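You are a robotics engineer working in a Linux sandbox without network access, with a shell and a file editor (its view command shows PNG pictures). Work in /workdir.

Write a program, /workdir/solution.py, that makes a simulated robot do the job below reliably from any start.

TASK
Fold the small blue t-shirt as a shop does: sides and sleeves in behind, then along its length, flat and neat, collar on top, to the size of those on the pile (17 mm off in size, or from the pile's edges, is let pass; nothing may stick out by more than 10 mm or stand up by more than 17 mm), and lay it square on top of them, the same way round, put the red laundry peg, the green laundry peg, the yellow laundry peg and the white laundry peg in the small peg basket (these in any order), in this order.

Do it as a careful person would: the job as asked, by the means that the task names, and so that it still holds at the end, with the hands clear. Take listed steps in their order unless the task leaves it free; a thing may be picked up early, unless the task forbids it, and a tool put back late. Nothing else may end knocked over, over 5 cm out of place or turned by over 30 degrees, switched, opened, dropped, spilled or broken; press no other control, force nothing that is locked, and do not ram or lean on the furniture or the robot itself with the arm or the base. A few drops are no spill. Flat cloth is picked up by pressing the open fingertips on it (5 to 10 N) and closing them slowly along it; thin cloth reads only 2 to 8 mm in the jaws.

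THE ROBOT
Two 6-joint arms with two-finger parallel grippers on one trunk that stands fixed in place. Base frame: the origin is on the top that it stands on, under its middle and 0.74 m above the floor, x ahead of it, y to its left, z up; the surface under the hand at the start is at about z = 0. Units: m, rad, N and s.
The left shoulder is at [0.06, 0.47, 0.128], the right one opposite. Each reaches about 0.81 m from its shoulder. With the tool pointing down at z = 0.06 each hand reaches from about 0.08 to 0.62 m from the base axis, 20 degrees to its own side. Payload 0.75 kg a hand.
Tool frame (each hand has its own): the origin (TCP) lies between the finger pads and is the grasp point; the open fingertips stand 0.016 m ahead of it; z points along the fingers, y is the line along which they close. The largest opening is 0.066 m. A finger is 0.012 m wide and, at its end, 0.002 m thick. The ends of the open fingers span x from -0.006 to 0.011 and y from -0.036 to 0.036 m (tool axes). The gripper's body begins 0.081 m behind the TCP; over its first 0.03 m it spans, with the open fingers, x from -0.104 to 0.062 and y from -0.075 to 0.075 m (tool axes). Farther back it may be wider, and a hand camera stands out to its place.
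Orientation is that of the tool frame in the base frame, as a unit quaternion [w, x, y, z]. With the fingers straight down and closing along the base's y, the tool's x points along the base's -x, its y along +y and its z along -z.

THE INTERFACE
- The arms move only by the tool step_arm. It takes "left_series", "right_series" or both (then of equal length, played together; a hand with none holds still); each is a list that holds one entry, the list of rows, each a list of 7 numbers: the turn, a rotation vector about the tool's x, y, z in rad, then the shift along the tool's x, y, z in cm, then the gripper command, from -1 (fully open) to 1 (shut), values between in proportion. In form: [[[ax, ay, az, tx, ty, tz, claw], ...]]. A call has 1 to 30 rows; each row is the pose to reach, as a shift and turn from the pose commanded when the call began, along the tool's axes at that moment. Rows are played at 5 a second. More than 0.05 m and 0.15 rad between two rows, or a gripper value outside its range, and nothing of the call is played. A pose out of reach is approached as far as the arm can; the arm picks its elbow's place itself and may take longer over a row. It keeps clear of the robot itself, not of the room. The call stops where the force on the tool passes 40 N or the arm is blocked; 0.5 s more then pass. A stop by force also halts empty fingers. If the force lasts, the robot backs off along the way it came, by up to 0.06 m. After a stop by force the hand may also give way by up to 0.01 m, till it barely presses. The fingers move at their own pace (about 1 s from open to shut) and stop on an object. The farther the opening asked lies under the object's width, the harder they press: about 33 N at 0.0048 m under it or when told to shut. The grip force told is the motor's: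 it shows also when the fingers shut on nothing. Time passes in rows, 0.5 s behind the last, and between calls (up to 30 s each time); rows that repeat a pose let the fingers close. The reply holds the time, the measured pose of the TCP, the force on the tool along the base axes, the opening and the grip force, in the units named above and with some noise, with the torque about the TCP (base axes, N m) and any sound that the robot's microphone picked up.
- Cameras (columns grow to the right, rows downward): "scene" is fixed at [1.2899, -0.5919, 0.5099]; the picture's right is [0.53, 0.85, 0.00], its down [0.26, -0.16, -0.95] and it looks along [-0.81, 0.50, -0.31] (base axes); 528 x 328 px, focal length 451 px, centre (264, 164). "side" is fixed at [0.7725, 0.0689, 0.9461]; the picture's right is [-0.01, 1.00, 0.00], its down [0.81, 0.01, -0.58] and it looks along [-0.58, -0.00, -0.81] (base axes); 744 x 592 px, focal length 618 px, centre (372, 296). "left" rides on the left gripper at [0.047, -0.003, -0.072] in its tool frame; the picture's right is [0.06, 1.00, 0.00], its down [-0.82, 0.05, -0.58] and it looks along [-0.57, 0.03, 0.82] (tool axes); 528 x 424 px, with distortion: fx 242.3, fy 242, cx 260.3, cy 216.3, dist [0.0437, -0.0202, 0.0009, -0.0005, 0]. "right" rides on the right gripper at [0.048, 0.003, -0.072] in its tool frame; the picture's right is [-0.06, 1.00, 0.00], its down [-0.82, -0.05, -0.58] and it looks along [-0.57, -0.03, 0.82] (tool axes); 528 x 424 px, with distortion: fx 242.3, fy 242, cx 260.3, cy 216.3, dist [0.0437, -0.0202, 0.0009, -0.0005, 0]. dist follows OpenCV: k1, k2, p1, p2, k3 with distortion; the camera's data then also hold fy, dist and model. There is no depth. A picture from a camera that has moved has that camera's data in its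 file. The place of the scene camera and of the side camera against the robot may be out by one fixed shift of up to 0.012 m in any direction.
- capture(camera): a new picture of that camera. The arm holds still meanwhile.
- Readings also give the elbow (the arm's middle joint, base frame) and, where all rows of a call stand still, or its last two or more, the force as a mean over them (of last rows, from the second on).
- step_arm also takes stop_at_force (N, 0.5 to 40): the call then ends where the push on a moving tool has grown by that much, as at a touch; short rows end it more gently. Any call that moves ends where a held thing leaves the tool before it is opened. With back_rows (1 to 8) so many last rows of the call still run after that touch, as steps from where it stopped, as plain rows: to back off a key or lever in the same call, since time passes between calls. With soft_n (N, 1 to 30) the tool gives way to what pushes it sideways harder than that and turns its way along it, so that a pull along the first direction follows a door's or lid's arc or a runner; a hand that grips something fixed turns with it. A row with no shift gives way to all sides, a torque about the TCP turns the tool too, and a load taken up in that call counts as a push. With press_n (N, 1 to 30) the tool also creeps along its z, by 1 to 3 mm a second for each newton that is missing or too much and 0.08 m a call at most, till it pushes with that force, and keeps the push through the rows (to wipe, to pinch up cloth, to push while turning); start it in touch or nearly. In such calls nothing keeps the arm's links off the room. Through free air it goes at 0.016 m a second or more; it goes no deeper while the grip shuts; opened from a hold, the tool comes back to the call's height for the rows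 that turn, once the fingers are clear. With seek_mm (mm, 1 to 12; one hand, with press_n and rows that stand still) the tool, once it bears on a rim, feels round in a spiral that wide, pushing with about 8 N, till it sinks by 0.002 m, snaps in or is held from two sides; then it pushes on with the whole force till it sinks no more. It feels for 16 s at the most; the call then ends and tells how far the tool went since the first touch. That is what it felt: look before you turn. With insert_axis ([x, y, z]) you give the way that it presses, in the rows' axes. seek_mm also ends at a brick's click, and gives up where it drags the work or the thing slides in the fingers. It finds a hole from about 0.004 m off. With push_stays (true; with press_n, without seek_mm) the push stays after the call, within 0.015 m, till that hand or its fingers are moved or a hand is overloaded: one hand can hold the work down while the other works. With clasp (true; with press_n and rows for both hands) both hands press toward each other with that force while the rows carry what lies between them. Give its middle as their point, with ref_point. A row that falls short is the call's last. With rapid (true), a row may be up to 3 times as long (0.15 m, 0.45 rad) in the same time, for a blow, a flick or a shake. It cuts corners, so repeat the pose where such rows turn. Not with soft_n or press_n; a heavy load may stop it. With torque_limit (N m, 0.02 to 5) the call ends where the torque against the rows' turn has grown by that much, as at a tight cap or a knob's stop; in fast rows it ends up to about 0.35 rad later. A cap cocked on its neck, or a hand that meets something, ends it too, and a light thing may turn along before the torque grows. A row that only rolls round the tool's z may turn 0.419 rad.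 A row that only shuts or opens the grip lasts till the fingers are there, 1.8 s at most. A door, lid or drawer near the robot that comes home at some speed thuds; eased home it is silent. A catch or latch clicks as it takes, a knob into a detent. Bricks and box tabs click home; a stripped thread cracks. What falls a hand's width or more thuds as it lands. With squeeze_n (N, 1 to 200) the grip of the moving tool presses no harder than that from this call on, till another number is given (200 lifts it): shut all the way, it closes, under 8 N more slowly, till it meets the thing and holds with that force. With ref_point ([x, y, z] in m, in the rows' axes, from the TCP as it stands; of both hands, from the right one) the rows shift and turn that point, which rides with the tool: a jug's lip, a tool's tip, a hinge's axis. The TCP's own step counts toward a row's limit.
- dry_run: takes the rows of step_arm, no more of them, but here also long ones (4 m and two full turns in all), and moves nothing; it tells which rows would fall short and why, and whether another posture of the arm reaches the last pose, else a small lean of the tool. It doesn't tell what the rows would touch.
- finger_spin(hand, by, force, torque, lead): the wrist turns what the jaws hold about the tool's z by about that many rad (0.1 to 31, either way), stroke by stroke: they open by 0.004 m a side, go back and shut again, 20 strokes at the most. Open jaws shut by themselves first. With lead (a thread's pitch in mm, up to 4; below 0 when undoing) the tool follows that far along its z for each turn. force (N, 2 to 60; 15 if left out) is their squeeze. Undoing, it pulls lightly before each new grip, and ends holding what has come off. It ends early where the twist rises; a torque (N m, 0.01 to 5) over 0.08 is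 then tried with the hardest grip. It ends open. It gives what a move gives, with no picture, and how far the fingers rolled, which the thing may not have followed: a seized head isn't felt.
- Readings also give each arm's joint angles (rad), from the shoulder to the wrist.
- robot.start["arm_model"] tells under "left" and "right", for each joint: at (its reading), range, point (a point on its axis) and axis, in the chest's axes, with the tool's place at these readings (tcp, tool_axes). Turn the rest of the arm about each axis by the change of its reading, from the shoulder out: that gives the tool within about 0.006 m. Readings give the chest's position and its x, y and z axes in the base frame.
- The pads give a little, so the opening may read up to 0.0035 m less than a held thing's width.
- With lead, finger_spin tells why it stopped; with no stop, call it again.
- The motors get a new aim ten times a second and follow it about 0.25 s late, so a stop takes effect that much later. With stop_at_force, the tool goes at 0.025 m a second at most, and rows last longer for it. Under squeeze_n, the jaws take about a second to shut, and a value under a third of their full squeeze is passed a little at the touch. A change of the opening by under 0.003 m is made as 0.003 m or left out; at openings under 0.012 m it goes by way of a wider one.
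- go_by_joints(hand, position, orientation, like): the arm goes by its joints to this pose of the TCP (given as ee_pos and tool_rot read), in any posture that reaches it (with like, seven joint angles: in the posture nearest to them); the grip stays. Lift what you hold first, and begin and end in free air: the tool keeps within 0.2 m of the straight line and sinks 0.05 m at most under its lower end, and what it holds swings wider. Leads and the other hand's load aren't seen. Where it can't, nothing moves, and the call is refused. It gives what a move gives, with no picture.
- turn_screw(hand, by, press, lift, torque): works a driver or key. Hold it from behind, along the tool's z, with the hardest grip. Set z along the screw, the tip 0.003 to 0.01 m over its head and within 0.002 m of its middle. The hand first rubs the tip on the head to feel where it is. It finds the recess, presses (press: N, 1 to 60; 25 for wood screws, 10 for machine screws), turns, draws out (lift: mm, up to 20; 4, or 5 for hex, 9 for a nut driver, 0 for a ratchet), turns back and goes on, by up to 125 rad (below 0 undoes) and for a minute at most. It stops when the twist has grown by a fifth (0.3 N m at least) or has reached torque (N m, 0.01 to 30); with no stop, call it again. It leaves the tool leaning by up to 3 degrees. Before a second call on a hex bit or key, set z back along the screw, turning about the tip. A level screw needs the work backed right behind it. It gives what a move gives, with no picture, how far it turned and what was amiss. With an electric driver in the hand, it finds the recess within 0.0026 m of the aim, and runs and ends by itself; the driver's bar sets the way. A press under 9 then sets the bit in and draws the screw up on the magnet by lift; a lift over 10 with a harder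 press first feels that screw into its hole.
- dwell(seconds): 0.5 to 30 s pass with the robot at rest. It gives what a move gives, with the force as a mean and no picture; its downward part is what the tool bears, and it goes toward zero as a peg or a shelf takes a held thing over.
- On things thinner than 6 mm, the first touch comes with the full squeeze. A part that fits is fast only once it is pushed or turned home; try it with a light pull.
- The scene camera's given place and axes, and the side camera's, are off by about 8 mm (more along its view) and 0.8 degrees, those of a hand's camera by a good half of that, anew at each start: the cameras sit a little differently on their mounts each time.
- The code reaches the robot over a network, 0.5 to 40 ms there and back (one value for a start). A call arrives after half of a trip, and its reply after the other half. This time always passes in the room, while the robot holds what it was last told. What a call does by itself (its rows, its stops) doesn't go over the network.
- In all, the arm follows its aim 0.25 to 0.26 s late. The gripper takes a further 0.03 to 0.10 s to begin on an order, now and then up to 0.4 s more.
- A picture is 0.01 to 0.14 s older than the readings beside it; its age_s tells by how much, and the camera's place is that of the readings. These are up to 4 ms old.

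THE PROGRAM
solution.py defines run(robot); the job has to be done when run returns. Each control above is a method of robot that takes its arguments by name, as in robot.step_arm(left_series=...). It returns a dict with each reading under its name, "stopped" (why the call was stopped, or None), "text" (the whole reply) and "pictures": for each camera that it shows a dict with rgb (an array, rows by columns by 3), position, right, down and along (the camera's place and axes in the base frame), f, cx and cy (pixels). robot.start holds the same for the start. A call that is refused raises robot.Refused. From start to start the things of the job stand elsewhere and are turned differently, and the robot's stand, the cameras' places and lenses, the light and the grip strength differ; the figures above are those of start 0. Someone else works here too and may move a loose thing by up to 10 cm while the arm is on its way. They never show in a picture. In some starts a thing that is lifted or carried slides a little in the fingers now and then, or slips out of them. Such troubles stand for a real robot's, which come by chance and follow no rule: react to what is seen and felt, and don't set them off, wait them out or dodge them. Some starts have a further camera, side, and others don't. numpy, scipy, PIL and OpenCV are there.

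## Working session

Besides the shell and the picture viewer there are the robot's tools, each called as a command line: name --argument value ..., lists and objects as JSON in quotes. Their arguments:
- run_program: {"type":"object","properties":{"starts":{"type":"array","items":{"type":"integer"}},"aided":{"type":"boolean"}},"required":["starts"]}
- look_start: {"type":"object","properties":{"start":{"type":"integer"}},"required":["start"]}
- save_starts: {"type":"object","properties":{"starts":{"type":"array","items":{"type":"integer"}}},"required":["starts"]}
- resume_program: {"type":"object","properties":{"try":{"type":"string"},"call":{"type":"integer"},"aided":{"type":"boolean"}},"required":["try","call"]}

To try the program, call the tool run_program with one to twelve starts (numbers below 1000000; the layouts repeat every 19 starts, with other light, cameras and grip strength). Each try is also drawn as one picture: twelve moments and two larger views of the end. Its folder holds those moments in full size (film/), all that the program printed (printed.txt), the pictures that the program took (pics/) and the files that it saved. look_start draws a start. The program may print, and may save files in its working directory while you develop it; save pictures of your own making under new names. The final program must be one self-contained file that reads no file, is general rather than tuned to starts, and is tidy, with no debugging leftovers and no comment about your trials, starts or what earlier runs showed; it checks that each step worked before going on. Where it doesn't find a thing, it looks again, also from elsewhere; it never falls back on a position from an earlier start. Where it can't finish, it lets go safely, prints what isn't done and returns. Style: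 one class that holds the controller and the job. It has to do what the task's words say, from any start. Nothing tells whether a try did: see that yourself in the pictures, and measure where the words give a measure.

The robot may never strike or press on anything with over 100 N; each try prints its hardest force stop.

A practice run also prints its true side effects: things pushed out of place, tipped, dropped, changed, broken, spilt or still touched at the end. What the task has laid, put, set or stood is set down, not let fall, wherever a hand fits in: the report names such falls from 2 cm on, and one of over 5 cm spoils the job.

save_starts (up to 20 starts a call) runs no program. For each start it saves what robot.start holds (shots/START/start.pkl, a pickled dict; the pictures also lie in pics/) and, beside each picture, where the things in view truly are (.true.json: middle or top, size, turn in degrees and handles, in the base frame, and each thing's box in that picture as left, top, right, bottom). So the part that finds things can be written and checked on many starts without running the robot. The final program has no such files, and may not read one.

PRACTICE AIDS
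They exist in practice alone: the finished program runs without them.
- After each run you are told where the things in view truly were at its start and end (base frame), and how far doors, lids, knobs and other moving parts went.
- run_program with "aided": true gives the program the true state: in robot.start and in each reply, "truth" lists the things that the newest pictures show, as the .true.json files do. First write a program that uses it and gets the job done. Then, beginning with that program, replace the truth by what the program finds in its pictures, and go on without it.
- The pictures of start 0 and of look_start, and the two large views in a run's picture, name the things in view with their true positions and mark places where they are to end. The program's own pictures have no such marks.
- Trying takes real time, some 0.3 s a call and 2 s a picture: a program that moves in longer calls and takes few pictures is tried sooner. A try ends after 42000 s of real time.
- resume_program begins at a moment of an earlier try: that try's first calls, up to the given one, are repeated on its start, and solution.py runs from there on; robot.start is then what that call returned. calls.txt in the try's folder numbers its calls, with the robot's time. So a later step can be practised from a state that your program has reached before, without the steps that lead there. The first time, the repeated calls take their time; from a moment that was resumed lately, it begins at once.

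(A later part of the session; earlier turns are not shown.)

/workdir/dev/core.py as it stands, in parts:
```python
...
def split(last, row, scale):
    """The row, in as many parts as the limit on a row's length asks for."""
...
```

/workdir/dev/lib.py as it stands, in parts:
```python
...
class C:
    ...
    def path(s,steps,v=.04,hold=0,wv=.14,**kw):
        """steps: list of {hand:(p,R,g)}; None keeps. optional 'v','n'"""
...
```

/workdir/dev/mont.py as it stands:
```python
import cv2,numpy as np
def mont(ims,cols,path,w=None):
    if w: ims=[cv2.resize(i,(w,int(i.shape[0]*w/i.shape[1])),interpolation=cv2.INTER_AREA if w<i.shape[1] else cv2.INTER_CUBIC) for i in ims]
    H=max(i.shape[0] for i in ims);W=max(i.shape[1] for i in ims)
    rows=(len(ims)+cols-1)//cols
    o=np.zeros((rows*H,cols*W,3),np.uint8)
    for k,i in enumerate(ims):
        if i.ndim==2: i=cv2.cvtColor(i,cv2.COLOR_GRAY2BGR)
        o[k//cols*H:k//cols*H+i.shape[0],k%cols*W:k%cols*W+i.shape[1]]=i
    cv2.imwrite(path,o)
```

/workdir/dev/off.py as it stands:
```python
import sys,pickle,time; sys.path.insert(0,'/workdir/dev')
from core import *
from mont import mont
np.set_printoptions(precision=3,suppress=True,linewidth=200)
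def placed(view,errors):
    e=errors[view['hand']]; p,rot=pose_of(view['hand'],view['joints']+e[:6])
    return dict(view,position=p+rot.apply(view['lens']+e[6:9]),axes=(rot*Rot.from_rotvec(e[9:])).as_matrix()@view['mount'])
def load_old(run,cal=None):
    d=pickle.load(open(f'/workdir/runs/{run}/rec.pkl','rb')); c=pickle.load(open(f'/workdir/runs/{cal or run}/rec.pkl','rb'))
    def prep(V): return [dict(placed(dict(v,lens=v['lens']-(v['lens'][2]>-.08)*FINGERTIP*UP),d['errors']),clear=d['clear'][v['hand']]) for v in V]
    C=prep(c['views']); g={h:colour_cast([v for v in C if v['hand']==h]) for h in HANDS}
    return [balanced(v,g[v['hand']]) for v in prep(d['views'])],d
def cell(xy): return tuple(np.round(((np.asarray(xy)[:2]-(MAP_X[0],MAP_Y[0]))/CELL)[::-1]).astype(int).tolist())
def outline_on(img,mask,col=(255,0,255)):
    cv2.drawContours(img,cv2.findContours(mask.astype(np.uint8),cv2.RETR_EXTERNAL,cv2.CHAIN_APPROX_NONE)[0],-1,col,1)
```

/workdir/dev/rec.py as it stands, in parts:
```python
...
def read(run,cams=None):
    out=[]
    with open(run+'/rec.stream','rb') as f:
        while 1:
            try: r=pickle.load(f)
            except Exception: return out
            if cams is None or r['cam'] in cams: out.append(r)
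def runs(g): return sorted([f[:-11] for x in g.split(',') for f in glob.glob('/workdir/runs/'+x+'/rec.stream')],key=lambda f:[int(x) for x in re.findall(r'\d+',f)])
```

```bash
cd /workdir; cat dev/parts/b_vis.py; cat dev/devx.py dev/m.py dev/w.py dev/rec.py
```

```text
# ------------------------------------------------------------------ cameras

def project(view, points):
    """Pixel coordinates of points; those behind or far beside the camera land outside."""
    c = (points - view["position"].astype(np.float32)) @ view["axes"].astype(np.float32)
    x, y = (c[..., i] / np.maximum(c[..., 2], 1e-3) for i in (0, 1))
    k1, k2, p1, p2, k3 = map(float, view["dist"])
    r2 = np.minimum(x * x + y * y, 2.5)
    gain = 1 + r2 * (k1 + r2 * (k2 + r2 * k3))
    u = x * gain + 2 * p1 * x * y + p2 * (r2 + 2 * x * x)
    v = y * gain + p1 * (r2 + 2 * y * y) + 2 * p2 * x * y
    return np.stack([view["cx"] - 0.5 + view["f"] * u, view["cy"] - 0.5 + view["fy"] * v], -1).astype(np.float32)


def grid(xs, ys, z):
    x, y = np.meshgrid(xs.astype(np.float32), ys.astype(np.float32), indexing="ij")
    return np.stack([x, y, np.full_like(x, z)], -1)


def top_view(view, z=0.0, xs=MAP_X, ys=MAP_Y):
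    """A picture laid on the plane at height z, and the cells of it that the fingers leave clear."""
    uv = project(view, grid(xs, ys, z))
    return cv2.remap(view["rgb"], uv, None, cv2.INTER_LINEAR), cv2.remap(view["clear"], uv, None, cv2.INTER_LINEAR) > 250


def mosaic(views, z):
    """One top view from many, each cell from the views that are nearest to it."""
    points, total, weight = grid(MAP_X, MAP_Y, z), 0.0, 1e-12
    for view in views:
        picture, seen = top_view(view, z)
        ray = view["position"].astype(np.float32) - points
        w = seen * (0.4 * ray[..., 2] / (ray ** 2).sum(-1)) ** 6
        total, weight = total + w[..., None] * picture, weight + w
    return np.where(weight[..., None] > 1e-9, total / weight[..., None], WOOD).astype(np.uint8)


def place_of(rows, cols):
    """Table coordinates of cells of the top view."""
    return np.stack([MAP_X[0] + CELL * np.asarray(rows), MAP_Y[0] + CELL * np.asarray(cols)], -1)


def points_of(mask):
    return place_of(*np.nonzero(mask))


def value_at(image, xy):
    cells = (np.asarray(xy) - (MAP_X[0], MAP_Y[0])) / CELL
    return ndimage.map_coordinates(image, np.moveaxis(cells, -1, 0), order=1, mode="nearest")


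def disc(radius):
    n = 2 * max(int(round(radius / CELL)), 1) + 1
    return cv2.getStructuringElement(cv2.MORPH_ELLIPSE, (n, n))


def grown(mask, radius):
    """A mask widened by a radius, or narrowed by a negative one."""
    return (cv2.dilate if radius > 0 else cv2.erode)(mask.astype(np.uint8), disc(abs(radius))) > 0


def largest(mask):
    count, labels, stats, _ = cv2.connectedComponentsWithStats(mask.astype(np.uint8))
    return labels == 1 + np.argmax(stats[1:, cv2.CC_STAT_AREA]) if count > 1 else mask


def near(xy, radius):
    return (MAP_X[:, None] - xy[0]) ** 2 + (MAP_Y - xy[1]) ** 2 < radius ** 2


# ------------------------------------------------------------------- colour

def chroma(rgb, blur=0.0):
    """Red and blue against green, as logarithms; the light's strength drops out of them."""
    rgb = np.asarray(rgb, np.float32)
    light = np.log((cv2.GaussianBlur(rgb, (0, 0), blur) if blur else rgb) + 3)
    return light[..., [0, 2]] - light[..., 1:2]


def is_wood(rgb):
    return (np.linalg.norm(chroma(rgb, 1.5) - chroma(WOOD), axis=-1) < 0.13) & (rgb[..., 0] > 35)


def is_blue(rgb):
    red, blue = np.moveaxis(chroma(rgb, 1.0), -1, 0)
    return (red < 0) & grown(grown((red < -0.15) & (blue > -0.2), -0.003), 0.009)


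def is_yellow(rgb):
    red, blue = np.moveaxis(chroma(rgb, 1.0), -1, 0)
    return grown(grown((red + blue < -0.35) & (red > -0.1) & (rgb[..., 0] > 110), -0.004), 0.004)


def table_pixels(view):
    picture, seen = top_view(view, 0, np.arange(0.08, 0.46, 0.006), np.arange(-0.5, 0.6, 0.006))
    return picture[seen].astype(np.float32)


def colour_cast(views):
    """The gains that give the table, the commonest colour in one camera's views, its own colour."""
    pixels = np.vstack([table_pixels(view) for view in views])
    tints = chroma(pixels)
    common = np.median(tints, 0)
    for radius in (0.3, 0.2, 0.1, 0.1):
        close = np.linalg.norm(tints - common, axis=1) < radius
        common = np.median(tints[close], 0)
    return WOOD / np.median(pixels[close], 0)


def balanced(view, gains):
    """The view with colour cast and exposure evened out."""
    pixels = table_pixels(view) * gains
    wood = pixels[np.linalg.norm(chroma(pixels) - chroma(WOOD), axis=1) < 0.12]
    exposure = WOOD[1] / np.median(wood[:, 1]) if len(wood) > 100 else 1
    return dict(view, rgb=np.clip(view["rgb"] * gains * exposure, 0, 255).astype(np.uint8))


def clear_of_fingers(views):
    """The part of a hand camera's picture that the open fingers do not hide."""
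    light = np.percentile([view["rgb"].max(2) for view in views], 70, axis=0)
    fingers = cv2.morphologyEx((light < 0.62 * np.percentile(light, 75)).astype(np.uint8), cv2.MORPH_OPEN, np.ones((3, 3)))
    return 255 * (cv2.dilate(fingers, np.ones((9, 9))) == 0).astype(np.uint8)


# -------------------------------------------------------------- calibration

def table_features(view):
    """Keypoints of a view's top view: where they seem to lie, their descriptors,
    and whether they are on bare table."""
    picture, seen = top_view(view)
    bare = grown(is_wood(picture), -0.012)
    grey = cv2.cvtColor(picture, cv2.COLOR_RGB2GRAY)
    sift = cv2.SIFT_create(contrastThreshold=0.008, edgeThreshold=12)
    found = {(round(k.pt[0]), round(k.pt[1])): k for k in sift.detect(grey, grown(seen, -0.009).astype(np.uint8)) if k.size > 2.5}
    best = sorted(found.values(), key=lambda k: -k.response)[:900]
    keys, marks = sift.compute(grey, [cv2.KeyPoint(*k.pt, k.size, 0, k.response, k.octave) for k in best])
    if marks is None:
        return np.zeros((0, 2)), np.zeros((0, 128)), np.zeros(0, bool)
    cols, rows = np.array([k.pt for k in keys]).T - 0.25
    marks = np.sqrt(marks / np.maximum(marks.sum(1, keepdims=True), 1))
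    return place_of(rows, cols), marks, bare[rows.astype(int), cols.astype(int)]


def match_views(views, gate):
    """Spots seen in two views: (view, view, on bare table) and the two camera-frame rays."""
    features = [table_features(v) for v in views]
    rays = [(np.c_[xy, np.zeros(len(xy))] - v["position"]) @ v["axes"] for v, (xy, *_) in zip(views, features)]
    pairs, seen = [], []
    for i, (xy_i, marks_i, bare) in enumerate(features):
        for j, (xy_j, marks_j, _) in enumerate(features[:i]):
            if min(len(xy_i), len(xy_j)) < 5:
                continue
            alike = marks_i @ marks_j.T * (np.linalg.norm(xy_i[:, None] - xy_j, axis=2) < gate)
            a, b = np.arange(len(xy_i)), alike.argmax(1)
            second, first = np.sort(alike, 1)[:, -2:].T
            good = (alike.argmax(0)[b] == a) & (first > 0.88) & (1 - first < 0.6 * (1 - second))
            spread = {tuple(np.floor(xy_i[k] / 0.025)): k for k in a[good][np.argsort(first[good])]}
            if len(spread) >= 4:
                pairs += [(i, j, bare[k]) for k in spread.values()]
                seen += [(unit(rays[i][k]), unit(rays[j][b[k]])) for k in spread.values()]
    return np.array(pairs), np.array(seen)


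def fit_arms(views, pairs, rays, start, scales):
    """Joint offsets and camera mount errors (12 numbers an arm) that make the views agree."""
    prior = np.tile([0.025, 0.025, 0.025, 0.07, 0.04, 0.05] + [0.004] * 3 + [0.007] * 3, 2)
    own = {h: [i for i, v in enumerate(views) if v["hand"] == h] for h in HANDS}
    q = np.array([v["joints"] for v in views])
    lens = np.array([v["lens"] for v in views])
    mount = np.array([v["mount"] for v in views])
    i, j, bare = pairs.T

    def sight_lines(x):
        centre, axes = np.zeros((len(views), 3)), np.zeros((len(views), 3, 3))
        for h, e in zip(HANDS, x.reshape(2, 12)):
            p, rot = pose_of(h, q[own[h]] + e[:6])
            centre[own[h]] = p + rot.apply(lens[own[h]] + e[6:9])
            axes[own[h]] = (rot * Rot.from_rotvec(e[9:])).as_matrix() @ mount[own[h]]
        a, b = np.einsum("nij,nj->ni", axes[i], rays[:, 0]), np.einsum("nij,nj->ni", axes[j], rays[:, 1])
        return centre[i], a, centre[j], b

    def misfit(x, flat):
        ca, a, cb, b = sight_lines(x)
        base = ca - cb
        lever = np.sqrt((np.cross(a, base) ** 2 + np.cross(b, base) ** 2).sum(1) + 1e-12)
        skew = (np.cross(a, b) * base).sum(1) / lever
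        on_table = ca - a * ca[:, 2:] / a[:, 2:] - cb
        slip = on_table / np.linalg.norm(on_table, axis=1, keepdims=True) - b
        return np.r_[skew / 0.003, slip[flat, :2].ravel() / 0.005]

    x = start.copy()
    for scale in scales:
        ca, a, cb, b = sight_lines(x)
        gap = np.linalg.norm(ca - a * ca[:, 2:] / a[:, 2:] - cb + b * cb[:, 2:] / b[:, 2:], axis=1)
        flat = np.flatnonzero((gap < 0.002 * scale) & (bare > 0))
        r = misfit(x, flat)
        jac = np.stack([(misfit(x + 1e-6 * e, flat) - r) / 1e-6 for e in np.eye(24)], 1)
        w = 0.1 / (1 + (r / scale) ** 2)
        x -= np.linalg.solve(jac.T @ (jac * w[:, None]) + np.diag(prior ** -2), jac.T @ (w * r) + x / prior ** 2)
    return x, float(np.median(np.abs(misfit(x, flat)[:len(pairs)])))


# ----------------------------------------------------------- finding things

def front_edge(picture):
    """The x at which the table ends."""
    table = largest(grown(is_wood(picture), -0.003))[:, abs(MAP_Y) < 0.3]
    return float(np.median(MAP_X[len(MAP_X) - 1 - np.argmax(table[::-1], 0)])) + 0.003


def silhouette(views, z, test, region):
    """The largest patch in a region that passes a colour test in every view that sees it."""
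    mask, known = region.copy(), False
    for view in views:
        picture, seen = top_view(view, z)
        mask &= ndimage.binary_fill_holes(test(picture) & seen) | ~seen
        known = known | seen
    return ndimage.binary_fill_holes(largest(grown(grown(mask & known, 0.004), -0.004)))


def area(mask):
    return mask.sum() * CELL ** 2


def narrowed(low, high):
    """The shirt's outline with what lies beyond two lines along it folded in."""
    corners = np.vstack([SHIRT, SHIRT[:1]])
    edge = np.vstack([np.linspace(a, b, 2 + int(np.linalg.norm(b - a) / 0.002))[:-1] for a, b in zip(corners, corners[1:])])
    kept = edge[(edge[:, 1] >= low) & (edge[:, 1] <= high)]
    corners = np.vstack([kept, kept[:1]])
    along = np.r_[0, np.cumsum(np.linalg.norm(np.diff(corners, axis=0), axis=1))]
    return np.stack([np.interp(np.arange(0, along[-1], 0.008), along, corners[:, i]) for i in (0, 1)], 1)


OUTLINE, HALF_FOLDED = narrowed(-1, 1), narrowed(-0.098, 1)
BODY, OPEN_SIDE = abs(OUTLINE[:, 1]) < 0.159, HALF_FOLDED[:, 1] > -0.06
# The pairs of corners that the shirt can be spread by, each with the edge that joins them.
HOLDS = [(SHIRT[[0, -1]], OUTLINE[:, 0] < 0.002),
         (SHIRT[[0, 3]], (OUTLINE[:, 1] > 0.157) & (OUTLINE[:, 0] < 0.336)),
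         (SHIRT[[-1, -4]], (OUTLINE[:, 1] < -0.157) & (OUTLINE[:, 0] < 0.336))]


def fit_outline(mask, outline, firm, front_edge, mirrors=(1,)):
    """The frame in which most of an outline, above all its firm part, lies on a mask's edge, and
    how far each of its points misses that edge (NaN beyond the table, where cloth hangs down)."""
    step, half, middle = 3 * CELL, 66, np.array([SHIRT_LENGTH / 2, 0])
    coarse = cv2.blur(np.where(MAP_X[:, None] > front_edge, 0.5, mask).astype(np.float32), (3, 3))[::3, ::3]
    found = []
    for mirror in mirrors:
        for angle in range(0, 360, 5):
            shape = np.zeros((2 * half + 1, 2 * half + 1), np.float32)
            corners = on(frame_of((0, 0), angle, mirror), *(outline - middle).T) / step + half
            cv2.fillPoly(shape, [np.round(16 * corners[:, ::-1]).astype(np.int32)], 1, shift=4)
            inner, outer = shape - cv2.erode(shape, disc(3 * CELL)), cv2.dilate(shape, disc(3 * CELL)) - shape
            kernel = inner / inner.sum() - outer / outer.sum() + 0.3 * shape / shape.sum()
            _, score, _, (col, row) = cv2.minMaxLoc(cv2.filter2D(coarse, -1, kernel, borderType=cv2.BORDER_CONSTANT))
            found.append((score, *place_of(3 * row, 3 * col), angle, mirror))
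    *pose, mirror = max(found)[1:]
    distance = CELL * (ndimage.distance_transform_edt(~mask) - ndimage.distance_transform_edt(mask))

    def misses(pose):
        return value_at(distance, on(frame_of(pose[:2], pose[2], mirror), *(outline - middle).T))

    pose = np.array(pose)
    on_table = on(frame_of(pose[:2], pose[2], mirror), *(outline - middle).T)[:, 0] < front_edge - 0.005
    for scale in (0.012, 0.008, 0.005, 0.004, 0.004, 0.004):
        miss = misses(pose)
        slope = np.stack([(misses(pose + d) - misses(pose - d)) / (2 * d.sum()) for d in np.diag([0.002, 0.002, 0.5])], 1)
        weight = on_table * np.where(firm, 1, 0.3) / (1 + (miss / scale) ** 2)
        pose -= np.linalg.lstsq(slope * weight[:, None], miss * weight, rcond=None)[0]
    frame = frame_of(pose[:2], pose[2], mirror)
    frame[2] = on(frame, *-middle)
    return frame, np.where(on_table, misses(pose), np.nan)


def agreement(misses, part=True, tolerance=0.009):
    """The share of a part of a fitted outline that lies on the cloth's edge."""
    chosen = misses[part & ~np.isnan(misses)]
    return float(np.mean(abs(chosen) < tolerance)) if len(chosen) else 0.0


def half_folded(mask, front_edge):
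    """The frame of a shirt that lies flat with its near side folded over, or None."""
    frame, misses = fit_outline(mask, HALF_FOLDED, OPEN_SIDE, front_edge, (1, -1))
    fold = misses[(HALF_FOLDED[:, 1] < -0.09) & (abs(HALF_FOLDED[:, 0] - 0.19) < 0.17)]
    flat = agreement(misses, OPEN_SIDE, 0.012) > 0.78 and frame[1][0] > 0.8
    return frame if flat and abs(fold).max() < 0.022 and np.ptp(fold) < 0.028 else None


def edge_toward(points, start, way, band=0.004):
    """Where the cloth ends on the line from a point along a direction."""
    s, t = local(frame_of(start, heading(way)), points).T
    if not (abs(t) < band).any():
        raise Hitch("the cloth is not where it was expected")
    return start + unit(way) * s[abs(t) < band].max()


def tip_toward(points, way):
    """The cloth's farthest tip in a direction, and the way it points."""
    tip = points[np.argsort(points @ way)[-12:]].mean(0)
    return tip, unit(tip - points[np.linalg.norm(points - tip, axis=1) < 0.045].mean(0))


def free_corners(frame, misses, points):
    """The holds whose two corners are seen lying free: their marks, tips and the ways these point.
    Cloth that has been stretched lies askew, so the corners may be well off the fitted outline."""
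    middle = on(frame, SHIRT_LENGTH / 2, 0)
    for marks, edge in HOLDS:
        places, sleeved = on(frame, *marks.T), marks[1, 0] > 0
        close = [points[np.linalg.norm(points - place, axis=1) < 0.11] for place in places]
        telling = np.linalg.norm(OUTLINE - marks[1], axis=1) < 0.11 if sleeved else edge
        if min(map(len, close)) < 150 or agreement(misses, telling, 0.02) < 0.75 or agreement(misses, edge, 0.04) < 0.7:
            continue
        tips, sides = np.array([tip_toward(c, unit(place - middle)) for c, place in zip(close, places)]).transpose(1, 0, 2)
        bluntness = max((np.linalg.norm(points - tip, axis=1) < 0.045).sum() for tip in tips) * CELL ** 2 / (np.pi * 0.045 ** 2)
        length = np.linalg.norm(tips[0] - tips[1]) / np.linalg.norm(marks[0] - marks[1])
        if np.linalg.norm(tips - places, axis=1).max() < 0.09 and bluntness < 0.42 and 0.88 < length < 1.08:
            yield marks, tips, sides


def box_of(points, angle, leeway=45):
    """The tightest rectangle round points that heads about along an angle:
    a frame at its middle, and its length and width."""
    def limits(turn):
        return np.percentile(local(frame_of((0, 0), turn), points[::3]), [1, 99], axis=0)

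    angle = min(angle + np.arange(-leeway, leeway + 0.1, 0.5), key=lambda turn: np.prod(np.diff(limits(turn), axis=0)))
    frame = frame_of((0, 0), angle)
    low, high = np.percentile(local(frame, points), [0.05, 99.95], axis=0)
    return frame_of(on(frame, *(low + high) / 2), angle), high - low + CELL


def print_on(views, mask, z):
    """The places inside a mask that show the red and orange of a shirt's print."""
    picture = mosaic(views, z)
    return points_of((chroma(picture, 1.0)[..., 0] > 0.2) & (picture[..., 0] > 120) & ~is_wood(picture) & grown(mask, -0.008))


def find_peg(picture, colour, region, ground=WOOD):
    """Middle and heading of the bar of a peg's colour that stands out best in a region, or None."""
    tint, own = chroma(picture, 0.7) - chroma(ground), np.array(PEG_COLOURS[colour]) - chroma(ground)
    share = tint @ own / (own @ own)
    alike = np.clip(2 * share - 0.4, 0, 1) * (np.linalg.norm(tint - share[..., None] * own, axis=-1) < 0.06 + 0.3 * share * np.linalg.norm(own))
    alike *= picture.max(-1) > (135 if colour == "white" else 50)
    coarse, best = cv2.blur(alike.astype(np.float32), (2, 2))[::2, ::2], (0.22, None)
    offsets = 2 * CELL * np.stack(np.mgrid[-20:21, -20:21], -1)
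    for angle in range(0, 180, 10):
        s, t = np.moveaxis(abs(local(frame_of((0, 0), angle), offsets)), -1, 0)
        bar = (s < PEG_LENGTH / 2) & (t < PEG_WIDTH / 2)
        around = (s < PEG_LENGTH / 2 + 0.018) & (t < 0.03) & ((s > PEG_LENGTH / 2 + 0.006) | (t > 0.015))
        score = cv2.filter2D(coarse, -1, (bar / bar.sum() - 2.5 * around / around.sum()).astype(np.float32))
        _, top, _, (col, row) = cv2.minMaxLoc(score * region[::2, ::2])
        if top > best[0]:
            best = top, frame_of(place_of(2 * row, 2 * col), angle)
    if best[1] is None:
        return None
    points = points_of(alike > 0.4)
    points = points[(abs(local(best[1], points)) < (PEG_LENGTH / 2 + 0.012, 0.017)).all(1)]
    axis = np.linalg.eigh(np.cov(points.T))[1][:, 1]
    along = (points - points.mean(0)) @ axis
    return points.mean(0) + axis * np.percentile(along, [1, 99]).mean(), heading(axis)


def find_basket(picture, region):
    """The middle of the wicker basket's rim in a top view at the rim's height, or None."""
    red, blue = np.moveaxis(chroma(picture, 1.5) - chroma(WOOD), -1, 0)
    wicker = np.clip(-blue / 0.2, 0, 1) * (abs(red) < 0.2) * ~grown(is_yellow(picture) & (picture[..., 0] > 190), 0.01)
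    radius = np.hypot(*np.mgrid[-28:29, -28:29]) * 3 * CELL
    inner, outer = (radius > 0.06) & (radius < BASKET_RADIUS), (radius > BASKET_RADIUS + 0.005) & (radius < 0.12)
    score = cv2.filter2D(wicker[::3, ::3].astype(np.float32), -1, inner / inner.sum() - outer / outer.sum())
    _, top, _, (col, row) = cv2.minMaxLoc(score * region[::3, ::3])
    if top < 0.4:
        return None
    middle, rays, radii = place_of(3 * row, 3 * col), direction(np.arange(0, 360, 5)), np.arange(0.07, 0.116, 0.001)
    for _ in range(2):
        profile = value_at(wicker, middle + radii[:, None, None] * rays)
        rim = radii[np.argmin(ndimage.gaussian_filter1d(profile, 2, axis=0, order=1), 0)]
        good = abs(rim - np.median(rim)) < 0.01
        middle = middle + np.linalg.lstsq(np.c_[rays, np.ones(len(rays))][good], rim[good], rcond=None)[0][:2]
    return middle


"""development wrapper: logging, recording, truth"""
import sys,os,re,time,pickle,traceback
sys.path.insert(0,'/workdir/dev')
import core
from core import *
np.set_printoptions(precision=3,suppress=True,linewidth=200)
def mm(v): return str(np.round(np.asarray(v,float)*1000).astype(int).tolist()).replace(', ',',')
SNAP_AFTER=('lay_out','hang_out','fold_second_side','turn_strip','fold_length','lift_onto_pile','make_room','stow_pegs','let_go','square_up')
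TRACE=SNAP_AFTER+('calibrate','locate_pile','move_basket','clear_pegs','locate_pegs','pick_peg','set_peg_down','spread_shirt','next_hold','fold_line_hold','see_strip','see_packet','pinch','locate_basket')
class Dev(ShirtFolder):
    def __init__(s,robot):
        s.out=sys.stdout; sys.stdout=open('log.txt','w',buffering=1); s.f=open('rec.stream','wb')
        s.T={}; s.n=0; s.count={}; s.side='side' in robot.start.get('pictures',{}); s.t0=time.time(); s.story=[]
        m=re.search(r'(\d+)_start(\d+)',os.getcwd()); s.runno,s.start=int(m.group(1)),int(m.group(2))
        if 'left_ee_pos' not in robot.start: robot.start.update(robot.dwell(seconds=.5)); s.n+=1
        s.note(robot.start); s.T0=dict(s.T); super().__init__(robot)
        for name in TRACE:
            if hasattr(s,name): setattr(s,name,s.traced(name,getattr(s,name)))
    def traced(s,name,f):
        def g(*a,**k):
            s.count[name]=i=s.count.get(name,0)+1
            if name not in('locate_basket',): print(f'>> {name}{i} t={s.reading.get("clock")} real={time.time()-s.t0:.0f} #{s.n}', s.brief(a) if name not in('next_hold','hang_out') else '')
            try: r=f(*a,**k)
            except Exception as e:
                print(f'!! {name}{i}: {type(e).__name__} {e}')
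                if not getattr(e,'told',0): s.story.append(f'!{name}:{e}'); e.told=1; s.snap(f'x{len(s.story)}')
                raise
            if r is not None and name!='locate_basket': print(f'<< {name}{i}',s.brief(r))
            if name=='next_hold': s.story.append(r[0])
            if name in SNAP_AFTER:
                if name not in('lay_out','hang_out','let_go'): s.story.append(name[:8])
                s.snap(f'{name}{i}')
            return r
        g.__name__=name
        return g
    def brief(s,x):
        if isinstance(x,dict): return '{'+' '.join(f'{k}:{s.brief(v)}' for k,v in x.items())+'}'
        if isinstance(x,(tuple,list)): return '('+' '.join(map(s.brief,x))+')'
        if isinstance(x,Rot): y,l=attitude(x); return f'yaw{y:.0f}lean{np.round(l).astype(int).tolist()}'
        if isinstance(x,np.ndarray): return f'frame{mm(x[2])}@{heading(x[0]):.1f}' if x.shape==(3,2) else mm(x) if x.size<8 else f'array{x.shape}'
        if isinstance(x,float): return f'{x:.3f}'
        return str(x)
    def note(s,r):
        for t in r.get('truth',[]) or []:
            if 'centre' in t: s.T[t['name']]=t
    def call(s,name,**k):
        t=time.time(); r=super().call(name,**k); s.note(r); s.n+=1
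        if name!='capture':
            print('#%d'%s.n,name[:4],'t',r.get('clock'),'r%.0f'%(time.time()-t),r['stopped'] or '','OOR' if 'out of reach' in r['text'] else '',' '.join(a for a in k if 'series' not in a and name=='step_arm'),
              *[f"| {h[0]} {mm(s.pose(h)[0])} e{mm(s.pose(h)[0]-s.aim[h][0])} F{r[h+'_ft_force']} w{r[h+'_gripper_width']*1000:.1f}".replace(', ',',') for h in HANDS if h+'_series' in k], r.get('sound') or '')
            if r['stopped'] or 'out of reach' in r['text']: print('TEXT',r['text'][:400].replace('\n',' '))
        return r
    def put(s,**d): pickle.dump(dict(d,n=s.n,truth=dict(s.T)),s.f); s.f.flush()
    def look(s,h):
        v=super().look(h); s.put(cam='view',tag=str(s.n),pic=v); return v
    def see_shirt(s,*a,**k):
        views,mask=super().see_shirt(*a,**k); s.count['see']=i=s.count.get('see',0)+1
        s.put(cam='mask',tag=f'see{i}',mask=np.packbits(mask),views=len(views)); print(f'see{i} #{s.n} area {area(mask):.4f}'); s.snap(f'see{i}',quiet=True); return views,mask
    def snap(s,tag,quiet=False):
        c='side' if s.side else 'scene'
        s.put(cam='side',tag=tag,pic=s.call('capture',camera=c)['pictures'][c])
        t=s.T.get('small blue t-shirt')
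        if not quiet: print('#%d'%s.n,'SNAP',tag,'' if not t else f"c{mm(t['centre'])} top{t.get('top_z')} open{t.get('lies_open')} oc{mm(t.get('own_corners',0))} n{t.get('neck')}".replace(', ',','))
    def close_views(s,tag,spot,hand=LEFT):
        s.put(cam='mark',tag=tag)
        own=bearing(hand,spot); yaw=own if hand==RIGHT or spot[1]<.25 else 0
        for d in ((0,0),(.07,0),(0.03,.07),(0.03,-.07)): s.peek(hand,spot+rotated(np.array(d),yaw),.25,yaw)
        s.put(cam='mark',tag='end'); s.snap(tag); t=s.T['small blue t-shirt']; y=s.T.get('folded yellow t-shirt')
        if y and spot[1]>.25: print('ONPILE',tag,mm(local(frame_of(y['centre'][:2],y['yaw']-90),np.array(t['corners'])[:,:2])),'top',t['top_z'],'yellow',y['centre'],y['yaw'])
        else: print('CORNERS',tag,mm(t['corners']),'top',t['top_z'])
    def state(s): return {k:getattr(s,k) for k in('errors','friction','sag','gains','clear','front','pile','middle_y','collar','basket','basket_home','table')}
    def go(s,f):
        try: f()
        except Exception: traceback.print_exc(file=sys.stdout)
        finally:
            s.put(cam='state',tag='state',state=s.state()); s.f.close()
            print(' '.join(s.story)[-600:],f't={s.reading.get("clock")} real={time.time()-s.t0:.0f}',file=s.out)
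# m.py size runs [cols] [first:last] [o]: own top views (mosaic) with mask / fitted outline at each see_shirt
import sys; sys.path.insert(0,'/workdir/dev')
from off import *
import rec as REC,re
def sees(run):
    R=REC.read(run); st=[r for r in R if r['cam']=='state']; st=st[0]['state'] if st else None; V=[]; out=[]
    for r in R:
        if r['cam']=='view': V.append(r['pic'])
        if r['cam']=='mask': out.append(dict(tag=r['tag'],views=V[-r['views']:],mask=np.unpackbits(r['mask'])[:len(MAP_X)*len(MAP_Y)].reshape(len(MAP_X),-1)>0,truth=r['truth'],n=r['n']))
    return out,st
def crop(img,size,x=(0,.6),y=(-.36,.30)):
    a,b=cell((x[0],y[0])),cell((x[1],y[1])); i=img[a[1]:b[1],a[0]:b[0]]
    return cv2.resize(i,(size,size*i.shape[0]//i.shape[1]),interpolation=cv2.INTER_AREA if size<i.shape[1] else cv2.INTER_CUBIC)
def label(i,t): i=i[:,:,::-1].copy(); cv2.putText(i,t,(2,12),0,.42,(255,255,255),1); return i
if __name__=='__main__':
    size=int(sys.argv[1]); cols=int(sys.argv[3]); a,b=[int(x) if x else None for x in (sys.argv[4] if len(sys.argv)>4 else ':').split(':')]; ims=[]
    for run in REC.runs(sys.argv[2]):
        S,st=sees(run); row=[]; kinds=re.findall(r'<< next_hold\d+ \((\w+)|^see(\d+)',open(run+'/log.txt').read(),re.M); K={}
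        for k,i in kinds:
            if i: cur=i
            else: K[cur]=k
        for s in S[a:b]:
            img=mosaic(s['views'],.004); t=run.split('start')[1]+' '+s['tag'][3:]+' '+K.get(s['tag'][3:],'')
            if 'o' in sys.argv[5:]:
                outline_on(img,s['mask']); fr,mi=fit_outline(s['mask'],OUTLINE,BODY,st['front']); t+=' %.2f'%agreement(mi)
                for p,m in zip(on(fr,*OUTLINE.T),mi): cv2.circle(img,cell(p),2,(0,255,0) if abs(m)<.009 else (255,0,0),-1)
            row.append(label(crop(img,size),t))
        ims+=row+[np.zeros((1,1,3),np.uint8)]*(-len(row)%cols if 'c' not in sys.argv[5:] else 0)
    mont(ims,cols,'/workdir/dev/a.png')
# w.py size run-glob tag:cam[:f|z<radius>],.. [cols] : crops of recorded pictures around the shirt
import sys;sys.path.insert(0,'/workdir/dev')
from v import *
import pickle,re,rec as REC
size=int(sys.argv[1]); tags=sys.argv[3].split(','); ims=[]
runs=REC.runs(sys.argv[2])
for f in runs:
    rec=REC.read(f,('side','img'))
    for t in tags:
        tag,*m=t.split(':'); cam='side'; r=[r for r in rec if r['tag']==tag and r['cam']==cam]
        if not r: ims.append(np.zeros((size,size,3),np.uint8)); continue
        p=r[-1]['pic']; T=r[-1]['truth'].get('small blue t-shirt'); c=np.array(T['centre'] if T else [.29,0,0.])
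        rad=float(m[0][1:]) if m and m[0][0]=='z' else .27
        if m and m[0]=='p': c=np.array((r[-1]['truth'].get('folded yellow t-shirt') or {'centre':[.3,.42,.04]})['centre']); rad=.18
        if m and m[0]=='f': i=cv2.resize(p['rgb'],(size,size*p['rgb'].shape[0]//p['rgb'].shape[1]),interpolation=cv2.INTER_AREA)
        else:
            if cam=='img':
                if not m: c=np.array([.29,0]); rad=.3
                u=np.array([(c[1]+.66)/.0015,(c[0]+.2)/.0015]); rr=rad/.0015
            else: u=project(p,c); rr=rad*p['f']/np.linalg.norm(c-p['position'])
            k=size/(2*rr); src=cv2.GaussianBlur(p['rgb'],(0,0),.35/k) if k<.8 else p['rgb']
            i=cv2.warpAffine(src,np.array([[k,0,size/2-k*u[0]],[0,k,size/2-k*u[1]]]),(size,size),flags=cv2.INTER_CUBIC)
        i=i[:,:,::-1].copy(); cv2.putText(i,f[14:].replace('start','')+' '+tag,(3,14),0,.45,(0,0,255),1); ims.append(i)
mont(ims,int(sys.argv[4]) if len(sys.argv)>4 else len(tags),'/workdir/dev/a.png')
import pickle,glob,re
def read(run,cams=None):
    out=[]
    with open(run+'/rec.stream','rb') as f:
        while 1:
            try: r=pickle.load(f)
            except Exception: return out
            if cams is None or r['cam'] in cams: out.append(r)
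def runs(g): return sorted([f[:-11] for x in g.split(',') for f in glob.glob('/workdir/runs/'+x+'/rec.stream')],key=lambda f:[int(x) for x in re.findall(r'\d+',f)])
```

```bash
cd /workdir; for s in 57 60; do echo == $s; grep -E "ONPILE|CORNERS|<< see_packet|<< see_strip|<< turn_strip|SNAP (L|fold_len|fold_sec|lift|turn)" runs/023_start$s/log.txt | cut -c1-220; done; python dev/w.py 300 023_start57,023_start60 fold_second_side1,turn_strip1,L0,L1,L2,L3,packet,patted,lift_onto_pile1:p,stack:p 5
```

```text
== 57
#273 SNAP fold_second_side1 c[221,5,7] top0.023 open0.52 oc[[260,-217,11],[190,-219,15],[274,120,11],[180,121,16]] n[0.204,0.2,0.002]
<< see_strip1 (frame[215,-223]@90.7 array(35149, 2))
<< see_strip2 (frame[57,3]@0.5 array(35427, 2))
<< turn_strip1 frame[57,3]@0.5
#292 SNAP turn_strip1 c[292,2,7] top0.022 open0.53 oc[[68,-38,12],[68,30,15],[407,-51,11],[409,44,16]] n[0.491,0.012,0.002]
<< see_strip3 (frame[56,0]@1.0 array(35300, 2))
#304 SNAP L0 c[421,6,9] top0.045 open0.51 oc[[197,-30,12],[198,37,15],[539,-48,9],[537,45,20]] n[0.611,0.021,0.03]
#306 SNAP L1 c[399,6,29] top0.147 open0.4 oc[[198,-30,12],[198,37,15],[492,-46,64],[420,-25,24]] n[0.511,0.025,0.134]
#308 SNAP L2 c[306,6,30] top0.145 open0.26 oc[[197,-30,12],[198,38,15],[288,-48,56],[291,-35,9]] n[0.264,0.023,0.126]
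#310 SNAP L3 c[254,7,16] top0.077 open0.25 oc[[184,-33,9],[184,33,13],[210,-46,27],[250,-35,9]] n[0.163,0.021,0.06]
<< see_packet1 (frame[235,6]@3.0 [235,194])
CORNERS packet [[356,-73,27],[349,101,6],[135,90,26],[147,-86,11]] top 0.041
CORNERS patted [[355,-73,27],[349,101,6],[113,71,3],[146,-89,9]] top 0.041
#353 SNAP fold_length1 c[253,7,13] top0.041 open0.3 oc[[185,-32,7],[184,30,10],[210,-47,24],[250,-35,9]] n[0.129,0.016,0.002]
<< see_packet2 (frame[234,8]@1.0 [238,195])
ONPILE stack [[107,-88],[100,97],[-22,91],[-92,-95]] top 0.089 yellow [0.314, 0.523, 0.031] 93.0
#377 SNAP lift_onto_pile1 c[331,521,58] top0.089 open0.25 oc[[264,473,49],[278,534,63],[289,472,69],[328,475,51]] n[0.271,0.493,0.043]
== 60
#280 SNAP fold_second_side1 c[207,7,7] top0.029 open0.54 oc[[252,-212,6],[175,-220,11],[253,111,11],[172,107,14]] n[0.187,0.202,0.002]
<< see_strip1 (frame[215,-215]@92.1 array(36080, 2))
<< see_strip2 (frame[53,-20]@5.5 array(34191, 2))
<< see_strip3 (frame[61,1]@0.0 array(33458, 2))
<< turn_strip1 frame[61,1]@0.0
#309 SNAP turn_strip1 c[290,-3,8] top0.029 open0.5 oc[[80,-11,11],[72,18,9],[391,-52,9],[390,29,20]] n[0.468,-0.006,0.002]
<< see_strip4 (frame[61,1]@0.0 array(33473, 2))
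#321 SNAP L0 c[414,-5,10] top0.051 open0.52 oc[[196,-29,7],[189,30,9],[519,-55,11],[520,24,25]] n[0.61,0.005,0.011]
#323 SNAP L1 c[394,-4,28] top0.128 open0.43 oc[[196,-29,7],[190,30,9],[469,-49,59],[433,16,66]] n[0.533,0.007,0.097]
#325 SNAP L2 c[302,-4,29] top0.117 open0.27 oc[[197,-29,7],[190,30,9],[279,-35,52],[301,-83,15]] n[0.315,0.006,0.101]
#327 SNAP L3 c[251,-6,16] top0.062 open0.26 oc[[176,-36,7],[170,27,8],[212,-40,23],[250,-89,7]] n[0.193,0.001,0.055]
<< see_packet1 (frame[239,-1]@0.0 [219,201])
CORNERS packet [[340,-104,8],[341,94,15],[154,79,29],[150,-94,16]] top 0.047
CORNERS patted [[340,-104,8],[341,94,15],[144,77,14],[148,-95,15]] top 0.036
#369 SNAP fold_length1 c[249,-6,13] top0.036 open0.29 oc[[177,-36,6],[170,27,6],[213,-41,20],[250,-89,8]] n[0.14,0.001,0.013]
<< see_packet2 (frame[236,-2]@0.5 [222,200])
ONPILE stack [[116,-90],[91,109],[-53,76],[-75,-105]] top 0.089 yellow [0.358, 0.477, 0.031] 100.0
#393 SNAP lift_onto_pile1 c[375,478,56] top0.089 open0.27 oc[[313,425,56],[312,492,54],[344,438,56],[397,395,49]] n[0.274,0.452,0.047]
```

View /workdir/dev/a.png

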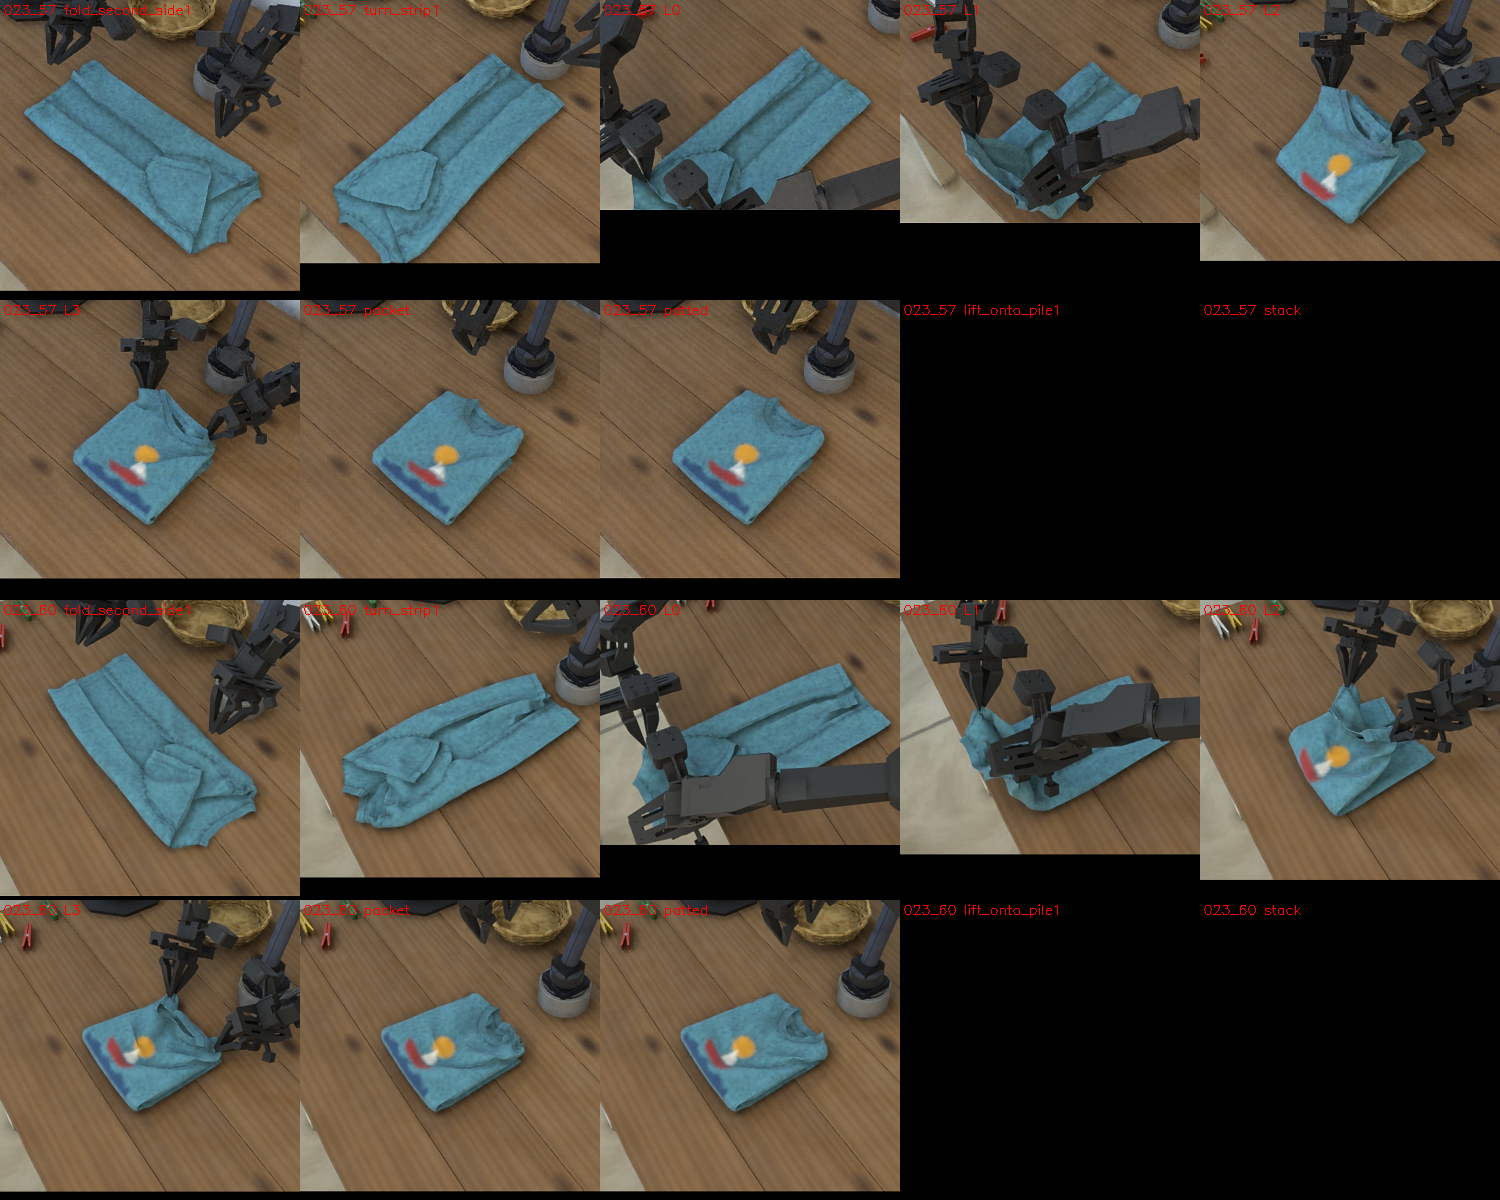

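View /workdir/start0/pics/000_side.png

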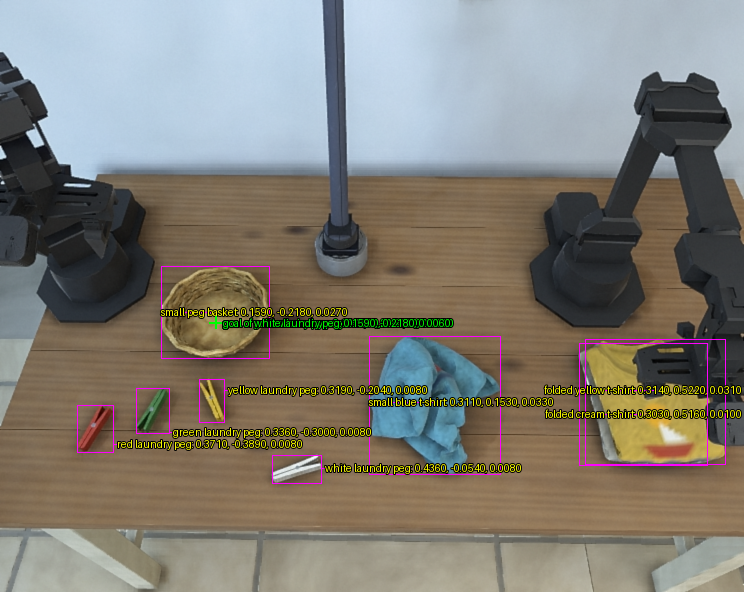

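```bash
cd /workdir; cat dev/off.py; cat > dev/cv.py <<'E'
# cv.py size runs tags : raw close views after a mark
import sys; sys.path.insert(0,'/workdir/dev')
from off import *
import rec as REC
size=int(sys.argv[1]); tags=sys.argv[3].split(','); ims=[]
for run in REC.runs(sys.argv[2]):
    cur=None
    for r in REC.read(run,('mark','view')):
        if r['cam']=='mark': cur=r['tag']; k=0
        elif cur in tags:
            i=r['pic']['rgb'][:,:,::-1]; i=cv2.resize(i,(size,size*i.shape[0]//i.shape[1]),interpolation=cv2.INTER_AREA); cv2.putText(i,run.split('start')[1]+cur,(2,12),0,.42,(255,255,255),1); ims.append(i)
mont(ims,4,'/workdir/dev/a.png')
E
python dev/cv.py 400 023_start57,023_start60 stack; ls runs/023_start57 runs/023_start57/film
```

```text
import sys,pickle,time; sys.path.insert(0,'/workdir/dev')
from core import *
from mont import mont
np.set_printoptions(precision=3,suppress=True,linewidth=200)
def placed(view,errors):
    e=errors[view['hand']]; p,rot=pose_of(view['hand'],view['joints']+e[:6])
    return dict(view,position=p+rot.apply(view['lens']+e[6:9]),axes=(rot*Rot.from_rotvec(e[9:])).as_matrix()@view['mount'])
def load_old(run,cal=None):
    d=pickle.load(open(f'/workdir/runs/{run}/rec.pkl','rb')); c=pickle.load(open(f'/workdir/runs/{cal or run}/rec.pkl','rb'))
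    def prep(V): return [dict(placed(dict(v,lens=v['lens']-(v['lens'][2]>-.08)*FINGERTIP*UP),d['errors']),clear=d['clear'][v['hand']]) for v in V]
    C=prep(c['views']); g={h:colour_cast([v for v in C if v['hand']==h]) for h in HANDS}
    return [balanced(v,g[v['hand']]) for v in prep(d['views'])],d
def cell(xy): return tuple(np.round(((np.asarray(xy)[:2]-(MAP_X[0],MAP_Y[0]))/CELL)[::-1]).astype(int).tolist())
def outline_on(img,mask,col=(255,0,255)):
    cv2.drawContours(img,cv2.findContours(mask.astype(np.uint8),cv2.RETR_EXTERNAL,cv2.CHAIN_APPROX_NONE)[0],-1,col,1)
runs/023_start57:
calls.txt
film
film.png
log.txt
pics
printed.txt
rec.stream
solution.py

runs/023_start57/film:
00_0s.png
01_23s.png
02_73s.png
03_96s.png
04_124s.png
05_158s.png
06_203s.png
07_254s.png
08_318s.png
09_394s.png
10_489s.png
11_573s.png
```

View /workdir/dev/a.png

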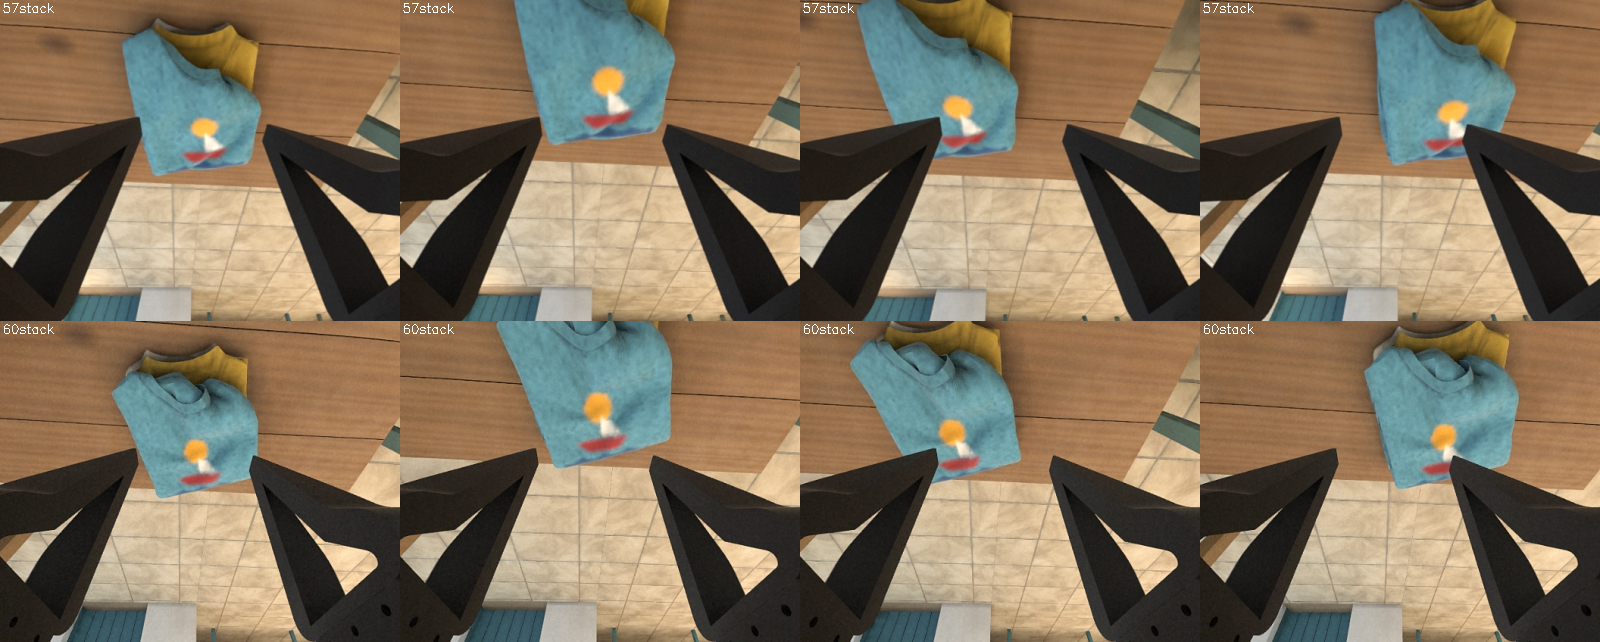

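```bash
cd /workdir
python dev/m.py 250 '023_start5[0-5]' 8 0:8
```

```text
(no output)
```

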